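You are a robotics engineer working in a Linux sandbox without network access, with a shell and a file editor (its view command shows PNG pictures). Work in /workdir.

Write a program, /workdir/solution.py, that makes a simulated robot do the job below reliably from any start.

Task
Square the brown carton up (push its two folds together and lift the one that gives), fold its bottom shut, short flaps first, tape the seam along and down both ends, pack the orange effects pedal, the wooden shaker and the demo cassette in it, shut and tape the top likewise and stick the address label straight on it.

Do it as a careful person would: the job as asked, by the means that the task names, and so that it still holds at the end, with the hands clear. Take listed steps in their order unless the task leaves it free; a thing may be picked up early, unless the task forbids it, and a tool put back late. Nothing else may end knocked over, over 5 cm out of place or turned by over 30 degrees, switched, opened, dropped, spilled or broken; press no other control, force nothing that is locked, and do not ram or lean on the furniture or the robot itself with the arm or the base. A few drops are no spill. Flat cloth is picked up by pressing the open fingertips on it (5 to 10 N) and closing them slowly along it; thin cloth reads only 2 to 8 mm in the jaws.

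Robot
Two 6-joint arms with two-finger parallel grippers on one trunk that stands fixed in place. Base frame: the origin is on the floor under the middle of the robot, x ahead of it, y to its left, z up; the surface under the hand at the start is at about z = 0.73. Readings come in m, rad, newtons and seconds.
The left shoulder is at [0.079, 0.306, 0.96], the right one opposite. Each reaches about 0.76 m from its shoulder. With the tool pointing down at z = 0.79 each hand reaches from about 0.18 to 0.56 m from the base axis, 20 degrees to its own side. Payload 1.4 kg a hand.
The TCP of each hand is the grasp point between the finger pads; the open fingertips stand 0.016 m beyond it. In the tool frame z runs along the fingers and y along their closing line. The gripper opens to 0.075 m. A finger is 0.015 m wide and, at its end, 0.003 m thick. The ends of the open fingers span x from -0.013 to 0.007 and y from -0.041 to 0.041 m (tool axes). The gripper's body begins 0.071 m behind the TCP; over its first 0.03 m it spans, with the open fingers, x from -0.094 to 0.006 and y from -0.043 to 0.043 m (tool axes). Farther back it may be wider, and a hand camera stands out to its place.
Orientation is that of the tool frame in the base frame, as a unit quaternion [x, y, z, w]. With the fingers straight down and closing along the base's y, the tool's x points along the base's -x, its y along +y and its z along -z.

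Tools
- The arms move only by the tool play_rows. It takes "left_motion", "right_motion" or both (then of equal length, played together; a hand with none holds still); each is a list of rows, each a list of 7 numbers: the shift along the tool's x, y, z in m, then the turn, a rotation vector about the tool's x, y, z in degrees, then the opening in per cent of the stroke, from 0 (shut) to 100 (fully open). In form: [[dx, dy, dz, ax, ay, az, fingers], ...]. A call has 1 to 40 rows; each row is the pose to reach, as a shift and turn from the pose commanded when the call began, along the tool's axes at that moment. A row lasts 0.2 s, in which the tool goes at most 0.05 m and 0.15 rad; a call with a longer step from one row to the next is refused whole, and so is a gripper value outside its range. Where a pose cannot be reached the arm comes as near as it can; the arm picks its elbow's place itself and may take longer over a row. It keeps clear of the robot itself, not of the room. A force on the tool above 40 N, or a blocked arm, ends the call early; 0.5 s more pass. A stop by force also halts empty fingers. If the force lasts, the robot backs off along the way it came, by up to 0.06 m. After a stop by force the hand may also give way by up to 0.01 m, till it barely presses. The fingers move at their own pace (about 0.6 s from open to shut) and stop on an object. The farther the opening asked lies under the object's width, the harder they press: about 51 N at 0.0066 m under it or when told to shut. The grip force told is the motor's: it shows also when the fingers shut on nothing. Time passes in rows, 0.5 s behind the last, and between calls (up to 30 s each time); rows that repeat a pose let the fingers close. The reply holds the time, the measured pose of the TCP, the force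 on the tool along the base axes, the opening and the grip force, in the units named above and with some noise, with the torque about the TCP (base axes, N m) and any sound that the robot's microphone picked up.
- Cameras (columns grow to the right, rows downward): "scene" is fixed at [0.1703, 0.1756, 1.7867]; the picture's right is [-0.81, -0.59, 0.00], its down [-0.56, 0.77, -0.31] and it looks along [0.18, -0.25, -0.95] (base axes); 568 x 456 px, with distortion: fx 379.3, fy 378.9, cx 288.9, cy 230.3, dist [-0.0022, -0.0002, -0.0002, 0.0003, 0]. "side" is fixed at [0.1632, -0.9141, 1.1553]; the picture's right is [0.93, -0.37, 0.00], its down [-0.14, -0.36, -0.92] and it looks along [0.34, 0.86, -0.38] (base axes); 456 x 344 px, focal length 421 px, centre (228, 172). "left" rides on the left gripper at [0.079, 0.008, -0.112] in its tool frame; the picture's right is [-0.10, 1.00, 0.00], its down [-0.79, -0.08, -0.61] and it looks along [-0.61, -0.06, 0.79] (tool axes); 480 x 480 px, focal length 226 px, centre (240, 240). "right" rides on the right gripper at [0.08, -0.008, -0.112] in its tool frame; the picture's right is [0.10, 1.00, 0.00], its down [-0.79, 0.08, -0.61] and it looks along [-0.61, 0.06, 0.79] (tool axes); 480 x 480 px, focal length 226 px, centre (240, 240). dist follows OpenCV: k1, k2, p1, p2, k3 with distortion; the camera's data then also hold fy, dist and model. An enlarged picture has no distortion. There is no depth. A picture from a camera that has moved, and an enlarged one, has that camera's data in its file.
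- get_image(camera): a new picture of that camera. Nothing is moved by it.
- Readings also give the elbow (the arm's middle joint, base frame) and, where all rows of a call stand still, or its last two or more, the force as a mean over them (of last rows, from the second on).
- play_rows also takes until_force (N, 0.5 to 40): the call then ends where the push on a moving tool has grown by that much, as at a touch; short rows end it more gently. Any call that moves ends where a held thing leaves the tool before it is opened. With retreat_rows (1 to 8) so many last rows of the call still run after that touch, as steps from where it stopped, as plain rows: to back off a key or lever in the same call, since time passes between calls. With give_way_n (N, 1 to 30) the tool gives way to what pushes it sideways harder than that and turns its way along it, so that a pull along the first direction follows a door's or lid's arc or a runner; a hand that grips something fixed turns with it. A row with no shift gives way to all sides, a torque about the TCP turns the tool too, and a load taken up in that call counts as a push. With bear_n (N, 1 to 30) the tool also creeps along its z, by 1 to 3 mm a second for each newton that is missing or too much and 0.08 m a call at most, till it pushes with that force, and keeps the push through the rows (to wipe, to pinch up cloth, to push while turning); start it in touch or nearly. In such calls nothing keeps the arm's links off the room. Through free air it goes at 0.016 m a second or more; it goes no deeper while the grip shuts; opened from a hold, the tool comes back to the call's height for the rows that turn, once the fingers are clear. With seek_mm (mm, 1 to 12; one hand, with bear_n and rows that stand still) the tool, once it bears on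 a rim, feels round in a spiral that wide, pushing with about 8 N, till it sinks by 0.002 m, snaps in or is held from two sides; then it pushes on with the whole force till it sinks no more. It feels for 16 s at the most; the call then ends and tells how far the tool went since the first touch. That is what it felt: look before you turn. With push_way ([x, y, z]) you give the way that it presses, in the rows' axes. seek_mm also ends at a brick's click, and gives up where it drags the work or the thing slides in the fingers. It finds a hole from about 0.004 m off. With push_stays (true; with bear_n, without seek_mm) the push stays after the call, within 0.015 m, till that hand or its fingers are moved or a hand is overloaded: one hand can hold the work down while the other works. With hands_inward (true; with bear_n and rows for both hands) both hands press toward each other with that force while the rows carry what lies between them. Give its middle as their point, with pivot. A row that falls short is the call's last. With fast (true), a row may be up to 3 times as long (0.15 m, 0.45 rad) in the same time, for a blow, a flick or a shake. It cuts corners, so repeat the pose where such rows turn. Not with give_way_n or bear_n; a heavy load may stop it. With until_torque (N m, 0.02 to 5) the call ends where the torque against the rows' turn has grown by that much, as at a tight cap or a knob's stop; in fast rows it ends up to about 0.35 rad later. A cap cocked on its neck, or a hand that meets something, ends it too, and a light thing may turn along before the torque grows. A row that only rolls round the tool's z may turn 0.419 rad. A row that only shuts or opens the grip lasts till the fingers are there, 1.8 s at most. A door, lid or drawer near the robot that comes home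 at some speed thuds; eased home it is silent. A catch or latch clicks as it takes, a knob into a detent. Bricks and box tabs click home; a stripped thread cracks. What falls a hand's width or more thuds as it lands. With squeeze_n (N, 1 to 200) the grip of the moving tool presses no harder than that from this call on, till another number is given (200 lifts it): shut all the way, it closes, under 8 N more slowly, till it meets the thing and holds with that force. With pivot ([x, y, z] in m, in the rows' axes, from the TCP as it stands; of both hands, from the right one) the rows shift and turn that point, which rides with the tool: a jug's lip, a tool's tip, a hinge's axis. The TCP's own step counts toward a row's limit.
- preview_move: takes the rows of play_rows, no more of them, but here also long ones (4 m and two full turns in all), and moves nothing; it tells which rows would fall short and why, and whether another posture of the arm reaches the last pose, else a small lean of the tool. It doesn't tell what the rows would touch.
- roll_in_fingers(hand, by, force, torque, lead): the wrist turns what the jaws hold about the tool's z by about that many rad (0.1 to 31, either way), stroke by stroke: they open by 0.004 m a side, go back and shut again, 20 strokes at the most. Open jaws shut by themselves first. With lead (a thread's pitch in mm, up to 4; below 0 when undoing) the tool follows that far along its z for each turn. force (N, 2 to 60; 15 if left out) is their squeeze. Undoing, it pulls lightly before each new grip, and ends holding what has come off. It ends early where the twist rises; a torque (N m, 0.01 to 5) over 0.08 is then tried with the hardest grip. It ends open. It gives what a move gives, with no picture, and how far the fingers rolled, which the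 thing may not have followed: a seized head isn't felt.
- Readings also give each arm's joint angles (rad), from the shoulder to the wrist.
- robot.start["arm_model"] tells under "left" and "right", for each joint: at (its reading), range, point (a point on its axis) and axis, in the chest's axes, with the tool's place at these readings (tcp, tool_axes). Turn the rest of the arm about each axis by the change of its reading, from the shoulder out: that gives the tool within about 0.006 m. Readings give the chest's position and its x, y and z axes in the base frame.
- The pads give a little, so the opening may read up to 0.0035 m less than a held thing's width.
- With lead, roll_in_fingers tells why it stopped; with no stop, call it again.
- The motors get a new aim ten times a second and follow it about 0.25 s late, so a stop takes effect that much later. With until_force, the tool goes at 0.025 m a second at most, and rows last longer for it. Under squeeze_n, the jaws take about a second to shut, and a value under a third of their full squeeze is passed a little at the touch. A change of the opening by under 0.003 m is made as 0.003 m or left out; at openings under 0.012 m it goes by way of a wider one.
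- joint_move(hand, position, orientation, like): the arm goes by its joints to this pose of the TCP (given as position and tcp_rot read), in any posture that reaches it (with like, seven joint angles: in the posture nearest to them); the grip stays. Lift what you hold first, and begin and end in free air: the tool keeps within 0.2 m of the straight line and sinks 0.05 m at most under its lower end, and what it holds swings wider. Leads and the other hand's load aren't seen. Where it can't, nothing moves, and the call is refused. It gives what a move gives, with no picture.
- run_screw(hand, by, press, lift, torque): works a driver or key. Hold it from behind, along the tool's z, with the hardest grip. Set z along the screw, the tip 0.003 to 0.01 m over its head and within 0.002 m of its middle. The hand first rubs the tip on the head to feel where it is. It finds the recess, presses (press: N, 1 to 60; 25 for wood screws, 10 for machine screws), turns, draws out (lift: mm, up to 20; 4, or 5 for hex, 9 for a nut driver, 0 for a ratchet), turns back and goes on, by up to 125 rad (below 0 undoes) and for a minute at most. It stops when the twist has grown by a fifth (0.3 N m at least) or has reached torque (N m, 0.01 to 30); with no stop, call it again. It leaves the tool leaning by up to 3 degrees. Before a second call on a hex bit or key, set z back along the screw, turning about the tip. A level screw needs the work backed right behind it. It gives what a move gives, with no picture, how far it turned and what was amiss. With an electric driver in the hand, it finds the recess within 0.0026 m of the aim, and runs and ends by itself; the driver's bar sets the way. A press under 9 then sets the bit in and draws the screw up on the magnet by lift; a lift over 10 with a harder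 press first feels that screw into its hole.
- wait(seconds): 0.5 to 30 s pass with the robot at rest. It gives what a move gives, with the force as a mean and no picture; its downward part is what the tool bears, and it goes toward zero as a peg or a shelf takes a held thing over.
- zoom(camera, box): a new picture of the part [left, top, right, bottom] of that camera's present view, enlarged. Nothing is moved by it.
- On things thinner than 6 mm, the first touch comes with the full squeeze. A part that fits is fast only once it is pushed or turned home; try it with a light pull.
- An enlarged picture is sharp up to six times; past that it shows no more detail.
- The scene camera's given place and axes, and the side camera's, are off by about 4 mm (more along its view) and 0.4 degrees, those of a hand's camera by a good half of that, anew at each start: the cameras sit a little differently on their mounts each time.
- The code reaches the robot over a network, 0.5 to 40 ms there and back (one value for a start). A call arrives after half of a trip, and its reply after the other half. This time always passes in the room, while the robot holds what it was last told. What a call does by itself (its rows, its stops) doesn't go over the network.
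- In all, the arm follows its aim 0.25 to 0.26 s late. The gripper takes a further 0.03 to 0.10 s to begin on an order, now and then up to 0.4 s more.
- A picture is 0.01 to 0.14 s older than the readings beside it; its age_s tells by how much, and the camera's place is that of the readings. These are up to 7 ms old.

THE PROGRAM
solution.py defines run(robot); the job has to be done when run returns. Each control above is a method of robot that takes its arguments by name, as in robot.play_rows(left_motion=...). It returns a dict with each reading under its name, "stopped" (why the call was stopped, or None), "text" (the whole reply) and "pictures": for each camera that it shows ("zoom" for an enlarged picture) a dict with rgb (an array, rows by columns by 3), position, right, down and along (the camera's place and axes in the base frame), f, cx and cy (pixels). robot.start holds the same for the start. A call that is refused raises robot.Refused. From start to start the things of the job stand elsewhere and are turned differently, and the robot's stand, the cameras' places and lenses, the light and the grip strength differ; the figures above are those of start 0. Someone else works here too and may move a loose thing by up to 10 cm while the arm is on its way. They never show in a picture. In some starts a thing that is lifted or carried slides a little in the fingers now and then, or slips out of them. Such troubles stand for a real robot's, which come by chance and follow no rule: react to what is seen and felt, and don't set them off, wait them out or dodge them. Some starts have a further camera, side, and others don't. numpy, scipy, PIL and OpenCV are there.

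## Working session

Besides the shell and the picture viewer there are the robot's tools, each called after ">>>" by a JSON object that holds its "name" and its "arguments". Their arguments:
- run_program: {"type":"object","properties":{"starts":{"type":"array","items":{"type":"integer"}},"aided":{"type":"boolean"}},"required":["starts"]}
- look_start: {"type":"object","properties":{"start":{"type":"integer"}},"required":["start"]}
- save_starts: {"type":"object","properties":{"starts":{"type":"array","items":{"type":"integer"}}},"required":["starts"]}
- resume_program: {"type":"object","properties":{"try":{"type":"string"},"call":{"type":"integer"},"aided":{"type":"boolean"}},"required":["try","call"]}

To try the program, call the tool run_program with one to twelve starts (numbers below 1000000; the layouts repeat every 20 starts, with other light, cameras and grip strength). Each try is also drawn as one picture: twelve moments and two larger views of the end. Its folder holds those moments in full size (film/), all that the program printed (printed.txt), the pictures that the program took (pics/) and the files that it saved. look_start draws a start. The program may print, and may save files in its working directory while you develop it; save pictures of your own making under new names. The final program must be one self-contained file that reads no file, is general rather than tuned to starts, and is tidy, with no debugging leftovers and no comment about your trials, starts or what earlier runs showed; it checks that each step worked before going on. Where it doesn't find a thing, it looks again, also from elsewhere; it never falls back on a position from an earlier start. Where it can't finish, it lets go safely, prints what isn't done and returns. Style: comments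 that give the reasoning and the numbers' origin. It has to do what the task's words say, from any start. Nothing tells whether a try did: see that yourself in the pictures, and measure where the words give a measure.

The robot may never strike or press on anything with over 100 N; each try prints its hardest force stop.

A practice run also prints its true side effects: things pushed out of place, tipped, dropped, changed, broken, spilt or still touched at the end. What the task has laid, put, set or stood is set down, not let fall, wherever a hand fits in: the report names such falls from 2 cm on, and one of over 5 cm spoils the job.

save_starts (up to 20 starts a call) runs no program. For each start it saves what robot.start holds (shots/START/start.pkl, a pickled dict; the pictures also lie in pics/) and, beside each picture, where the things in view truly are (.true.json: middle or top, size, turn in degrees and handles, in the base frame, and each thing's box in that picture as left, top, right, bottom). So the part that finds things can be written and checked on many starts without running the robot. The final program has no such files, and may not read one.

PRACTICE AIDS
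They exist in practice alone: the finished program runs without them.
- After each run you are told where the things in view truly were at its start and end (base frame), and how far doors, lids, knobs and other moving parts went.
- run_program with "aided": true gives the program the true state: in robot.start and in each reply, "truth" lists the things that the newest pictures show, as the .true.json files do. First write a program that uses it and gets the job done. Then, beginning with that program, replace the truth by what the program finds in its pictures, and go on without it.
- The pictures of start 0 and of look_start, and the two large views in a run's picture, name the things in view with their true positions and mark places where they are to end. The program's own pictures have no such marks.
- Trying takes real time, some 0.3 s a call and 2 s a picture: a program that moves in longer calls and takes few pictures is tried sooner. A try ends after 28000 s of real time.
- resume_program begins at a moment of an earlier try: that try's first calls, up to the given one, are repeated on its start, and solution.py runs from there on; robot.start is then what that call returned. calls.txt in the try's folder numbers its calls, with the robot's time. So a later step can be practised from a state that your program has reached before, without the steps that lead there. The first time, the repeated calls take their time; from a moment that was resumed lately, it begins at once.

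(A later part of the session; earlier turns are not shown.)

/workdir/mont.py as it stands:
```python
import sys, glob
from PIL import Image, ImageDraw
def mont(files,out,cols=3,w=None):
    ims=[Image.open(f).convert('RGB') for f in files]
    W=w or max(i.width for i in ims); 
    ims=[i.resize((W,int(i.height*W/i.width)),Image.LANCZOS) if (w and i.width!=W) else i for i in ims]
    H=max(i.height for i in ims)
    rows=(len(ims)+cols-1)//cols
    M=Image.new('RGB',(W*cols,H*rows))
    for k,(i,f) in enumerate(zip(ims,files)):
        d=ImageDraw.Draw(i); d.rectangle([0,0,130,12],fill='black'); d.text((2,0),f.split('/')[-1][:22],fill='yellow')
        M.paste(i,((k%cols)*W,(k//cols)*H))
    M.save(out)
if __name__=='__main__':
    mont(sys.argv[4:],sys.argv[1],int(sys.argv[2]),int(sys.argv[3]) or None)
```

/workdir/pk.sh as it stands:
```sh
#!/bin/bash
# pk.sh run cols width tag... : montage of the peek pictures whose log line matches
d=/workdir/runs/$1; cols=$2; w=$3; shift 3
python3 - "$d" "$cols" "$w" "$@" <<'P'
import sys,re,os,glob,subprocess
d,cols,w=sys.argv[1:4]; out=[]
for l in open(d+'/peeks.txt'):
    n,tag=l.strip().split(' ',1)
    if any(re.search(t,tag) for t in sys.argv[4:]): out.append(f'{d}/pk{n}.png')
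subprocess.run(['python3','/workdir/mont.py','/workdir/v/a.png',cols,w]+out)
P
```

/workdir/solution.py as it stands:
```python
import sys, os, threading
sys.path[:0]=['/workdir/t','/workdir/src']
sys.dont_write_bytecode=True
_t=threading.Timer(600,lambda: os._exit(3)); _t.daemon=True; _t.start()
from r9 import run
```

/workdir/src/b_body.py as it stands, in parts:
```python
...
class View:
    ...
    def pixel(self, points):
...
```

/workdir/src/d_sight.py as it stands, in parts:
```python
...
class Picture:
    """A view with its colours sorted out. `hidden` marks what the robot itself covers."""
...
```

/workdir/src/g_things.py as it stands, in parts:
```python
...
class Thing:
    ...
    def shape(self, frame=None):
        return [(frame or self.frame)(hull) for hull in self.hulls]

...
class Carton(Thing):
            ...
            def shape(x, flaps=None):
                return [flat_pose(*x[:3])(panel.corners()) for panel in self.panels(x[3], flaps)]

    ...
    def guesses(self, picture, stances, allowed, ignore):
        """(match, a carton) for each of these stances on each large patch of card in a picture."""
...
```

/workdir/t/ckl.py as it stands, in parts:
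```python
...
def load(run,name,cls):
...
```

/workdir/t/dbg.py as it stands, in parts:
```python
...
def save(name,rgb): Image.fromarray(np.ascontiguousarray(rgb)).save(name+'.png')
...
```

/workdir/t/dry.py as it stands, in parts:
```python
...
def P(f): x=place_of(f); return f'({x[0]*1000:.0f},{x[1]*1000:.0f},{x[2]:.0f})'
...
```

```bash
cd /workdir; cut -c1-230 runs/098_start9/log.txt | head -40; ./pk.sh 098_start9 4 390 .
```

```text
resume /workdir/ck/182.40_1.7125_0.8186.pkl 182.40_1.7122_0.8187
places [  0.4   -0.24 -62.  ] [0.97 0.2 ]
arrange 34 0.67 1.34 [0.75, 0.72, 1.0, 1.0, 1.0, 0.67]
stand [  0.4   -0.24 -62.  ] [  1. -35.   0.] 7
[105 t=197] mv [ 0.255 -0.247  0.905] [-0.2  0.4  0.7] th=89  [0.378, -0.274, 0.732] -100 0 [([0.565, -0.26, 0.765], -88.0, 0)]
[106 t=198] mv [ 0.255 -0.246  0.905] [-0.2  0.7  0.4] th=89  [0.378, -0.274, 0.732] -100 0 [([0.565, -0.26, 0.765], -88.0, 0)]
[107 t=200] mv [ 0.274 -0.272  0.879] [ 0.  -0.4  0.2] th=89  [0.378, -0.274, 0.732] -100 0 [([0.565, -0.26, 0.765], -88.0, 0)]
[108 t=201] mv [ 0.274 -0.274  0.879] [0.4 0.  0.3] th=89  [0.378, -0.274, 0.732] -100 0 [([0.565, -0.26, 0.765], -88.0, 0)]
[109 t=204] mv [ 0.276 -0.276  0.884] [ 0.  -0.4  0.3] th=88 bbf=-4 [0.383, -0.275, 0.732] -100 0 [([0.565, -0.26, 0.765], -88.0, 0)]
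[111 t=206] peek [ 0.283 -0.284  0.914] [ 0.1  0.5 -0.1] [([0.565, -0.26, 0.765], -88.0, 0)] th=87 bbf=-8 [0.373, -0.275, 0.743] -99 8
[113 t=207] peek [ 0.304 -0.301  0.958] [0.4 1.8 1.4] [([0.565, -0.26, 0.765], -88.0, 0)] th=86 bbf=-19 [0.357, -0.28, 0.762] -94 18
[115 t=209] peek [ 0.327 -0.311  0.982] [ 0.1  0.8 -0.8] [([0.565, -0.26, 0.765], -88.0, 0)] th=86 bbf=-10 [0.345, -0.286, 0.787] -88 28
[117 t=211] peek [ 0.359 -0.31   1.001] [ 0.4 -0.4 -0.3] [([0.565, -0.26, 0.765], -88.0, 0)] th=86 bbf=-7 [0.344, -0.288, 0.807] -80 38
[119 t=212] peek [ 0.398 -0.289  1.013] [-1.1 -0.4 -0.8] [([0.565, -0.26, 0.765], -88.0, 0)] th=86 bbf=-8 [0.344, -0.279, 0.824] -73 49
[121 t=214] peek [ 0.441 -0.258  1.014] [ 0.4 -1.3  2.4] [([0.567, -0.259, 0.765], -88.0, 2)] th=88 bbf=-9 [0.361, -0.276, 0.835] -68 58
[123 t=216] peek [ 0.467 -0.223  1.007] [0.9 0.2 5.9] [([0.609, -0.255, 0.738], -87.0, 90)] th=97 bbf=-6 [0.38, -0.272, 0.843] -65 66
[124 t=219] mv [ 0.464 -0.2    1.   ] [ 0.  -1.5  0.2] th=94 bbf=-2 lbf=-2 [0.384, -0.257, 0.857] -65 68 [([0.609, -0.255, 0.738], -87.0, 90)]
[125 t=222] mv [ 0.268 -0.375  1.031] [-0.2 -0.7 -0.1] th=81 bbf=-3 [0.313, -0.299, 0.732] -78 0 [([0.609, -0.255, 0.738], -87.0, 90)]
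[126 t=222] track 0.28 [  0.4   -0.24 -62.  ] 90 [0. 0. 0. 0.] | true th=81 bbf=-3 [0.313, -0.299, 0.732] -78 0 err [ 19.  23. 125.] 16.0
[127 t=226] mv [ 0.268 -0.376  1.03 ] [ 0.1 -0.5  0.2] th=81 bbf=-3 [0.313, -0.299, 0.732] -78 0 [([0.609, -0.255, 0.738], -87.0, 90)]
[128 t=228] mv [ 0.23  -0.441  1.03 ] [-0.4 -0.5 -0.6] th=81 bbf=-3 [0.313, -0.299, 0.732] -78 0 [([0.609, -0.255, 0.738], -87.0, 90)]
[129 t=228] track 0.52 [  0.4   -0.24 -62.  ] 90 [0. 0. 0. 0.] | true th=81 bbf=-3 [0.313, -0.299, 0.732] -78 0 err [ 19.  23. 125.] 16.0
[130 t=228] track 0.73 [   0.232   -0.32  -123.326] 85 [0. 0. 0. 0.] | true th=81 bbf=-3 [0.313, -0.299, 0.732] -78 0 err [-81. -21.  -0.] -45.3
9.py", line 13, in stand
    b.things['cassette'].berth=0; b.on=True; b.stand((FIRST_TOP,SECOND_TOP))
                                             ~~~~~~~^^^^^^^^^^^^^^^^^^^^^^^^
  File "/workdir/src/n_turn.py", line 85, in stand
    self.stand_up(*self.work_places(tops))
    ~~~~~~~~~~~~~^^^^^^^^^^^^^^^^^^^^^^^^^
  File "/workdir/src/k_open.py", line 182, in stand_up
    self.track("lying")
    ~~~~~~~~~~^^^^^^^^^
  File "/workdir/src/h_survey.py", line 113, in track
    raise Failed("the carton does not lie or stand as it should")
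a_base.Failed: the carton does not lie or stand as it should

[131 t=228] peek failed th=81 bbf=-3 [0.313, -0.299, 0.732] -78 0
```

View /workdir/v/a.png

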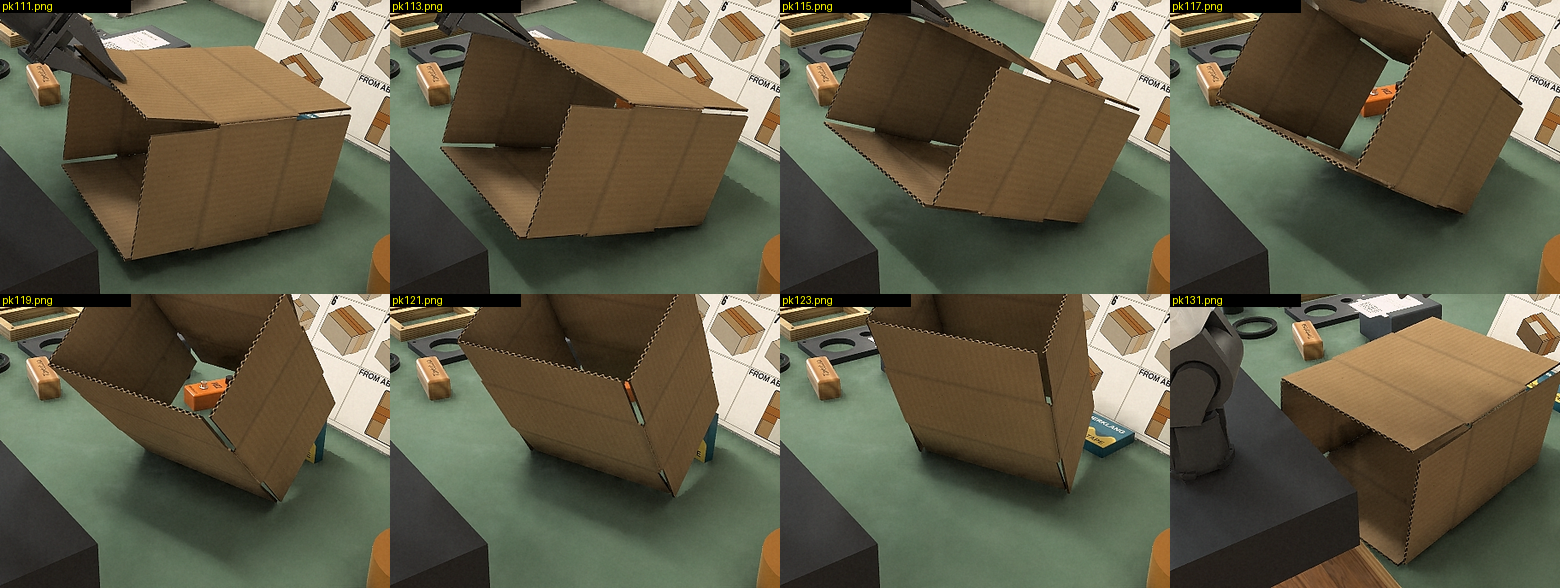

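```bash
cd /workdir; ls runs/098_start9; cat > t/p17.py <<'E'
from dry import *
import glob
f=sorted(glob.glob('/workdir/runs/098_start9/trk*.pkl'))[-2]; print(f)
view,tint,hidden,ignore,c,truth=pickle.load(open(f,'rb'))
pic=Picture(view,tint,hidden)
import time; t=time.time()
from PIL import Image
ims=[]
for m,o in c.guesses(pic,('standing','lying'),lambda p:True,ignore):
    print(o.stance,round(m,2),P(o.frame),o.shear,time.time()-t)
    im=view.rgb.copy(); im[hidden>0]//=2
    for h in o.shape(): cv2.polylines(im,[cv2.convexHull((view.pixel(h)*16).round().astype(np.int32))],True,(255,0,255),1,cv2.LINE_AA,4)
    ims.append(im)
Image.fromarray(np.hstack(ims)).save('/workdir/v/a.png')
E
cd t; python3 p17.py; grep -h "^stand \[" -A6 ../runs/09[0-7]*/log.txt | grep "^stand\|track" | awk '/^stand/{if(l)print s,l; s=$0; l=""} /track/{l=$0} END{print s,l}' | sed 's/\[0. 0. 0. 0.\].*true//; s/err.*//' | cut -c1-150 | tail -22
```

```text
calls.txt
film
film.png
log.txt
peeks.txt
pics
pk111.png
pk113.png
pk115.png
pk117.png
pk119.png
pk121.png
pk123.png
pk131.png
printed.txt
solution.py
trk127.pkl
trk127.png
trk130.pkl
trk130.png
trk131.pkl
trk131.png
/workdir/runs/098_start9/trk130.pkl
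standing 0.32 (207,-310,-23) 85.0 0.3060641288757324
lying 0.77 (232,-320,-123) 85.0 0.6667089462280273
stand [  0.46  -0.2  -54.  ] 1 -20 0.0 14 [130 t=225] track 0.97 [  0.449  -0.154 -53.725] 95  th=94  [0.391, -0.203, 0.856] -54 90 
stand [  0.42  -0.22 -62.  ] -1 0 0.0 14 [132 t=223] track 0.96 [  0.431  -0.217 -62.231] 87  th=88 ftf=2 [0.361, -0.248, 0.856] -62 90 
stand [  0.4   -0.24 -62.  ] -1 -20 0.0 14 [147 t=255] track 0.98 [  0.435  -0.2   -61.978] 85  th=86  [0.367, -0.23, 0.856] -62 90 
stand [  0.44  -0.18 -58.  ] 1 -20 0.0 14 [164 t=286] track 0.97 [  0.426  -0.145 -58.188] 92  th=93  [0.362, -0.184, 0.856] -58 90 
stand [  0.44  -0.2  -54.  ] 1 -20 0.0 14 [146 t=251] track 0.95 [  0.444  -0.165 -52.602] 91  th=92  [0.382, -0.206, 0.856] -53 90 
stand [  0.44  -0.18 -50.  ] 1 -20 0.0 14 [128 t=230] track 0.96 [  0.425  -0.134 -50.177] 97  th=96  [0.374, -0.188, 0.856] -50 90 
stand [  0.4  -0.2 -62. ] 1 0 0.0 14 [145 t=260] track 0.98 [  0.404  -0.184 -61.237] 89  th=89  [0.335, -0.219, 0.856] -61 90 
stand [  0.42  -0.2  -58.  ] -1 0 0.0 7 [346 t=639] track 0.94 [  0.411  -0.198 -57.393] 85  th=89  [0.475, -0.156, 0.782] -58 90 
stand [  0.4   -0.24 -62.  ] 1 0 -0.03 7 [131 t=231] track 0.97 [  0.389  -0.219 -61.808] 95  th=94  [0.323, -0.259, 0.856] -62 90 
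stand [  0.4   -0.24 -62.  ] -1 -20 0.0 45 14 [152 t=351] track 0.97 [  0.437  -0.203 -61.918] 85  th=86  [0.37, -0.234, 0.856] -62 90 
stand [  0.44  -0.2  -58.  ] 1 0 0.0 34 14 [119 t=247] track 0.99 [  0.331  -0.276 -64.801] 84  th=83  [0.331, -0.276, 0.732] -65 0 
stand [  0.38  -0.24 -66.  ] -1 20 0.0 34 14 [131 t=298] track 0.98 [  0.319  -0.28  -79.278] 79  th=78  [0.32, -0.279, 0.732] -79 0 
stand [  0.44  -0.18 -54.  ] 1 -20 0.0 45 14 [168 t=418] track 0.96 [  0.448  -0.164 -53.097] 79  th=80  [0.379, -0.194, 0.856] -53 90 
stand [  0.44  -0.2  -58.  ] 1 -20 0.0 45 14 [129 t=302] track 0.98 [  0.438  -0.161 -57.067] 94  th=93  [0.377, -0.207, 0.856] -57 90 
stand [  0.4  -0.2 -62. ] -1 0 0.0 34 14 [319 t=737] track 0.73 [   0.454   -0.239 -159.578] 85  th=96  [0.382, -0.25, 0.843] -66 64 
stand [  0.4   -0.24 -62.  ] 1 0 0.0 45 14 [130 t=267] track 0.98 [  0.401  -0.212 -61.497] 97  th=96  [0.336, -0.256, 0.856] -62 90 
stand [  0.44  -0.2  -58.  ] [  1. -18.   0.] 14 [131 t=246] track 0.97 [  0.444  -0.176 -56.448] 95  th=94  [0.383, -0.223, 0.856] -57 90 
stand [  0.44  -0.18 -54.  ] [1. 0. 0.] 7 [339 t=680] track 0.93 [  0.438  -0.18  -53.893] 85  th=87 ltf=3 [0.499, -0.136, 0.782] -54 90 
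stand [  0.42  -0.24 -58.  ] [  1. -18.   0.] 14 [170 t=332] track 0.95 [  0.408  -0.189 -57.952] 95  th=94  [0.346, -0.229, 0.856] -58 90 
stand [  0.44  -0.22 -58.  ] [  1. -18.   0.] 7 [236 t=413] track 0.95 [  0.432  -0.209 -58.491] 93  th=93  [0.37, -0.253, 0.856] -58 90 
stand [  0.4  -0.2 -62. ] [-1.  0.  0.] 14 [137 t=300] track 0.98 [  0.418  -0.192 -61.474] 87  th=88  [0.35, -0.226, 0.856] -62 90 
stand [  0.4   -0.24 -62.  ] [  1. -35.   0.] 7 [118 t=225] track 0.96 [  0.399  -0.23  -68.964] 85  th=86  [0.325, -0.252, 0.856] -69 90 
```

View /workdir/v/a.png

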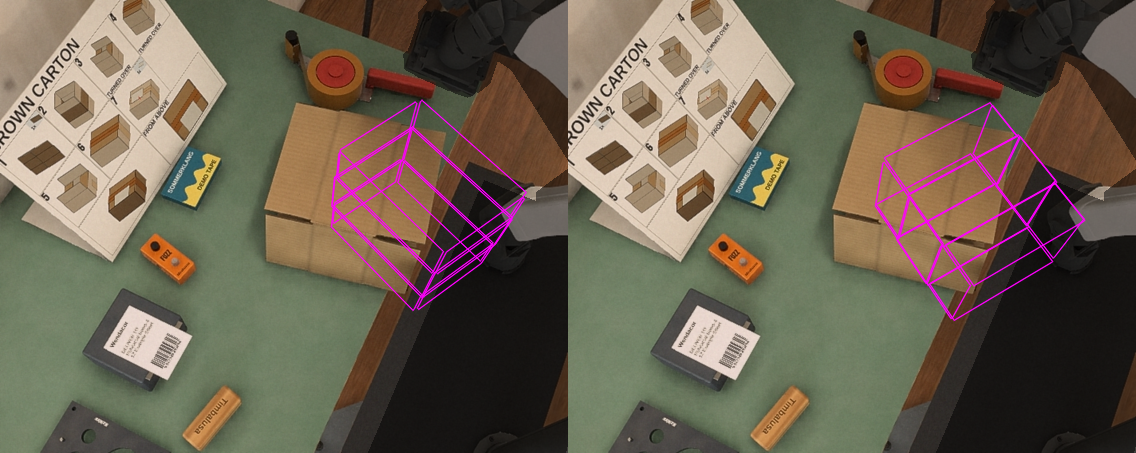

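```bash
cd /workdir; ls; wc -l src/*; cat go.sh; cat build.py; free -m; nproc
```

```text
build.py
ck
dev
go.sh
last.sh
lg.sh
mont.py
old
pics
pk.sh
runs
shots
sm.sh
solution.py
src
st
start0
t
tr.sh
v
     6 src/HEAD.txt
   220 src/a_base.py
   166 src/b_body.py
   253 src/c_space.py
   108 src/d_sight.py
    14 src/e_sizes.py
   166 src/f_look.py
   285 src/g_things.py
   148 src/h_survey.py
   349 src/j_handle.py
   182 src/k_open.py
   236 src/l_fold.py
   260 src/m_tape.py
   139 src/n_turn.py
    78 src/o_pack.py
   101 src/p_label.py
    84 src/q_job.py
  2795 total
#!/bin/bash
# go.sh module [seconds] : make solution.py a stub that runs t/<module>.run, with a watchdog
cat > /workdir/solution.py <<EOT
import sys, os, threading
sys.path[:0]=['/workdir/t','/workdir/src']
sys.dont_write_bytecode=True
_t=threading.Timer(${2:-1500},lambda: os._exit(3)); _t.daemon=True; _t.start()
from $1 import run
EOT
"""Concatenate src/*.py into one self-contained file."""
import glob, re, sys
parts=[]
for f in sorted(glob.glob('/workdir/src/[a-z]_*.py')):
    lines=[l for l in open(f).read().split('\n') if not l.rstrip().endswith('#D') and not re.match(r'from [a-z]_\w+ import \*',l)]
    parts.append('\n'.join(lines).strip('\n'))
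head=open('/workdir/src/HEAD.txt').read()
open(sys.argv[1] if len(sys.argv)>1 else '/workdir/solution.py','w').write(head+'\n\n\n'.join(parts)+'\n')
               total        used        free      shared  buff/cache   available
Mem:            3984         356        3441          13         421        3628
Swap:              0           0           0
2
```

```bash
cd /workdir; cat src/k_open.py
```

```text
from j_handle import *

OVERFOLD = 137  # the corners give up to 135 degrees, and from there spring back to about 85
# Ways to pinch the upper flap of the lying carton: the camera's side, the tool's lean along the flap, its place on it.
LIFTS = np.array(grid((-1, 1), (-35, -18, 0, 18, 35), (-0.03, 0.0)))
LIFT_BITE = 0.024


def lifting(edge, frame, style, lean, back=0.0):
    """The tool, leaning forward in a frame, with a flap's edge between its pads; `edge` is the pose of that one's middle."""
    camera, sway, along = style
    axes = frame.R @ turn(vec(1, 0, 0), lean) @ turn(vec(0, 1, 0), sway) @ aim(-UP, xyz(camera, 0, 0))
    return tipped(edge.p + edge.R[..., 0] * along[..., None], axes) * Pose((LIFT_BITE - back) * UP)


class Opener(Handler):
    """Squares the carton up and stands it on end."""

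    def square(self):
        """Open the flat carton to a tube; a harder squeeze is tried if it stays flat."""
        for squeeze in (16, 16, 20, 20, 24, 24):
            self.track("flat", "lying")
            if self.carton.stance != "flat":
                return
            self.spread(squeeze)
        raise Failed("the carton does not open")

    def spread(self, squeeze):
        """Push the two folds together, lift the right one and swing it over, unless the carton stays flat."""
        carton = self.carton
        # A plan: where along the folds (on the walls: a fingertip would wedge in the slots between the flaps), and how far
        # the tube is slid and turned before it is swung over, so that its left wall has room and its mouth can be reached.
        at, slide, ahead, twist = grid((-0.022, 0.004, 0.03), (0.0, 0.03, 0.06, 0.09), (-0.04, 0.0, 0.04, 0.08), (-12, 0, 12, 24))
        home, away, u = carton.frame, carton.frame * Pose(xyz(slide, ahead, 0), turn(UP, twist)), carton.frame.R[:, 0]

        # A hand's style: its lean outward (1 is 45 degrees), its lean forward, and its camera's side.
        def pusher(frame, at, style, out=0.0, up=0.0):
            return frame * by_tip(xyz(-0.108 - out, at, up), xyz(style[0], style[1], -1), xyz(0, style[2], 0))

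        def lifter(frame, at, style, angle, out=0.0, up=0.0):
            slope = style[0] + (0.7 - style[0]) * min(angle / 60, 1)
            return frame * by_tip(xyz(0.105 + out + 0.15 * cos(angle), at, up + 0.15 * sin(angle)),
                                  xyz(-slope, style[1], -1), xyz(0, style[2], 0))

        def stations(hand, k, style):
            if hand == "left":
                poses = [pusher(home, at[k], style, 0.005, up) for up in (0.003, 0.04)] + [pusher(away[k], at[k], style, 0, 0.01)]
            else:
                poses = [lifter(home, at[k], style, 0, 0.015, 0.004)] + [lifter(away[k], at[k], style, a) for a in (90, OVERFOLD)]
            return [(hand, pose, 0.006, []) for pose in poses]

        styles = np.array(grid((1.0, 0.7, 0.4), (-0.5, -0.1, 0.3, 0.6, 0.9, 1.3), (-1, 1)))
        fancy = -(1 - styles[0]) - 0.3 * np.abs(styles[1] - 0.45) - 0.15 * (styles[2] > 0)
        flat_enough = {"left": 0, "right": -9 * (styles[0] < 0.7)}  # the right fingers have to get under their fold
        chosen = {h: self.styles_for(lambda k, i: stations(h, k, styles[:, i]), len(at), fancy + flat_enough[h]) for h in HANDS}
        lying = copy.copy(carton)
        lying.stance = "lying"
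        tube = np.vstack([panel.balls(0.012) for shear in (100, OVERFOLD) for panel in lying.panels(shear)[::4]]
                         + [panel.balls(0.012) for panel in lying.panels(80)[1::4]])
        mouth = away * Pose((0.01, -RIM - FLAP, 2 * SHORT))
        liftable = np.max([self.rate([("right", lifting(mouth, away, style, 45, back), 0.04, []) for back in (0, 0.04)], self.fixed())
                           for style in LIFTS.T], 0)
        k = self.arrange([station for h in HANDS for station in stations(h, slice(None), styles[:, chosen[h]])],
                         fancy[chosen["left"]] + fancy[chosen["right"]] - 5 * np.abs(at - 0.004) - 1.5 * np.hypot(slide, ahead) - np.abs(twist) / 80
                         + 1.5 * np.minimum(liftable, 0.6) + 15 * np.minimum(self.ground.depth(away.p) - 0.09, 0), placed(tube, away))
        log("spread", at[k], styles[:, chosen["left"][k]], styles[:, chosen["right"][k]], slide[k], ahead[k], twist[k])  #D
        away = away[k]

        def left(frame, *offsets):
            return pusher(frame, at[k], styles[:, chosen["left"][k]], *offsets)

        def right(frame, *offsets):
            return lifter(frame, at[k], styles[:, chosen["right"][k]], *offsets)

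        def touch_down(hand, pose, outward):
            """Land beside a fold, and close to it: a leaning fingertip that is slid along the bench digs in."""
            for _ in range(3):
                self.settle(hand, pose.moved(0.014 * UP))
                height = self.land(hand, pose)
                if height < 0.004:
                    break
                pose = pose.moved(0.006 * outward)
            log("landed", hand, round(height, 4), np.round(home.inv()(self.tip(hand)), 3))  #D
            return height

        # The right fingers stand 6 mm apart: the lower is a skid, the upper seats in the groove between the layers.
        self.reach("left", left(home, 0.003, 0.04), 0.0)
        self.reach("right", right(home, 0, 0.01, 0.04), 0.006)
        if not self.confirm("right", carton):
            return
        low = 0.003 + touch_down("left", left(home, 0.003, 0.003), -u)
        skid = 0.004 + touch_down("right", right(home, 0, 0.01, 0.004), u)

        def push(force, angle, pose, down=0.0, frame=home, rise=0.0):
            way = frame.R @ (cos(0.42 * angle), 0, sin(0.42 * angle))  # from the one fingertip to the other
            hold_down = 0.0 if rise else 0.5 + 0.2 * force
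            self.move({"left": self.pressing("left", left(frame, 0, low + rise), frame.R @ (force, 0, -hold_down)),
                       "right": self.pressing("right", pose.moved(rise * UP), -force * way - down * UP)},
                      speed=0.04, spin=15, hold=2)
            log(now(self), "push", force, angle, np.round(home.inv()(self.tip("left")), 3), np.round(home.inv()(self.tip("right")), 3))  #D
            return np.linalg.norm(self.tip("left") - self.tip("right"))

        push(4, 0, right(home, 0, 0.003, skid), 0.5)
        flat = push(10, 0, right(home, 0, 0.003, skid), 1)
        push(squeeze - 3, 0, right(home, 0, 0.003, skid + 0.008), -0.5)
        for angle, share in ((8, 1), (15, 1), (25, 0.8), (40, 0.6)):
            apart = push(share * squeeze, angle, right(home, angle, 0, skid - 0.003))
        peek(self, "40") #D
        # Open to 40 degrees, the folds are 21 mm nearer. Else it has only been tilted, or a finger has slid over its fold.
        if not 0.01 < flat - apart < 0.035 or self.tip("left")[2] > BENCH + 0.015:
            push(5, 20, right(home, 20, 0, skid))
            push(0, 0, right(home, 0, 0.003, skid + 0.005))
            self.glide({"left": left(home, 0.03, 0.05), "right": right(home, 0, 0.03, 0.05)})
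            return
        for angle, force in ((60, 6), (80, 4.5), (92, 4)):
            push(force, angle, right(home, angle, 0, skid - 0.003))
        if slide[k] or ahead[k] or twist[k]:
            for frame in (home, away):
                push(4, 92, right(frame, 92), 0, frame, 0.006)
        push(2.5, 102, right(away, 102), 5, away)
        peek(self, "104") #D

        def swing(angle, down, sideways=0.0):
            self.move({"right": self.pressing("right", right(away, angle, 0.002, 0.003), away.R @ (-sideways, 0, -down))}, speed=0.04, hold=2)
            log(now(self), "push", down, angle, np.round(away.inv()(self.tip("right")), 3), np.round(self.force("right") @ home.R, 1))  #D

        # Past the upright and pressed down at its top edge, the tube stays put without the left hand.
        swing(106, 7, 1.5)
        carton.frame = away
        carton.reshape(stance="lying", shear=OVERFOLD)
        self.glide({"left": [left(away, 0.017, 0.02), left(away, 0.06, 0.1)]})
        self.park("left", self.obstacles(carton), carton.solid()[0].corners())
        for angle, down in ((115, 7), (127, 5), (OVERFOLD, 5)):
            swing(angle, down, 0.3)
        peek(self, "over") #D
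        for angle, down in ((120, 1), (105, 0), (88, 0)):
            swing(angle, down)
        self.move({"right": self.cmd["right"].moved(away.R @ (0.05, 0, 0.05))}, speed=0.05)
        carton.reshape(shear=85)

    def stand_up(self, goals, liking):
        """Pinch the upper flap of the lying carton and lift, so that it swings up; set it down at one of `goals`."""
        carton = self.carton
        length, height = carton.depth() + RIM + FLAP, 2 * SHORT * sin(carton.shear) + CARD
        # The carton swings about the far edge of its lower wall, which slides on the bench from `start` to `end`.
        start = carton.frame * Pose((0, carton.depth(), 0))
        edge = Pose((2 * SHORT * cos(carton.shear), -length, height - CARD / 2))  # of the upper flap, from there
        shell = np.vstack([block.balls(0.015) for block in carton.blocks]) - (0, carton.depth(), 0, 0)
        # A plan: the goal, the pinch, and how far short of upright the carton is let go (from 31 short it rocks onto its end).
        goal, style, short = grid(np.arange(len(goals.p)), np.arange(LIFTS.shape[1]), (0, 7, 14))
        end, style = (goals * Pose((-SHORT * cos(carton.shear), -height / 2, 0)))[goal], LIFTS[:, style]

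        def sliding(share):
            return flat_pose(*(start.p + share * (end.p - start.p))[:, :2].T,
                             place_of(start)[2] + share * wrap(bearing(end.R[..., 0]) - place_of(start)[2]))

        def tilted(tilt, share):
            return sliding(share) * Pose(R=turn(vec(1, 0, 0), -tilt))

        def pinch(tilt, share, lean, back=0.0):
            return lifting(tilted(tilt, share) * edge, sliding(share), style, lean, back)

        stages = [(10, 0.08, 45), (20, 0.2, 45), (32, 0.35, 45), (45, 0.54, 45), (60, 0.75, 30), (74, 0.9, 16), (90 - short, 1, short)]
        poses = [pinch(0, 0, 45, 0.04), pinch(0, 0, 45)] + [pinch(*stage) for stage in stages]
        poses += [pinch(90, 1, short), pinch(90, 1, short, 0.04)]
        one_each = np.unique(goal, return_index=True)[1]
        swept = np.concatenate([placed(shell, tilted(*stage[:2])[one_each]) for stage in stages[1::2] + [(90, 1)]], 1)
        k = self.arrange([("right", pose, 0.04, []) for pose in poses[:2] + poses[4::2]],
                         liking[goal] - (style[1] / 50) ** 2 - 5 * np.abs(style[2]) - short / 70, swept, goal)
        log("stand", place_of(goals[goal[k]]), style[:, k], short[k])  #D
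        poses = [pose[k] for pose in poses]
        # Coming at a slant, the upper finger takes the flap's face while the lower one passes under its edge.
        raised = LIFT_BITE / 2 * start.R @ (0, cos(45), sin(45))
        self.reach("right", poses[0].moved(raised), LIFT_BITE + 0.016)
        self.settle("right", poses[1].moved(raised))
        self.move({"right": [0.0]}, hold=6, squeeze_n=10)
        self.move({"right": poses[2:6]}, speed=0.08, spin=25)
        self.move({"right": poses[6:-2]}, speed=0.08, spin=25, squeeze_n=200, hold=1)
        self.move({"right": [0.03] * 3 + poses[-2:]}, speed=0.06)
        carton.frame = goals[goal[k]]
        carton.reshape(stance="standing")
        self.track("lying")
```

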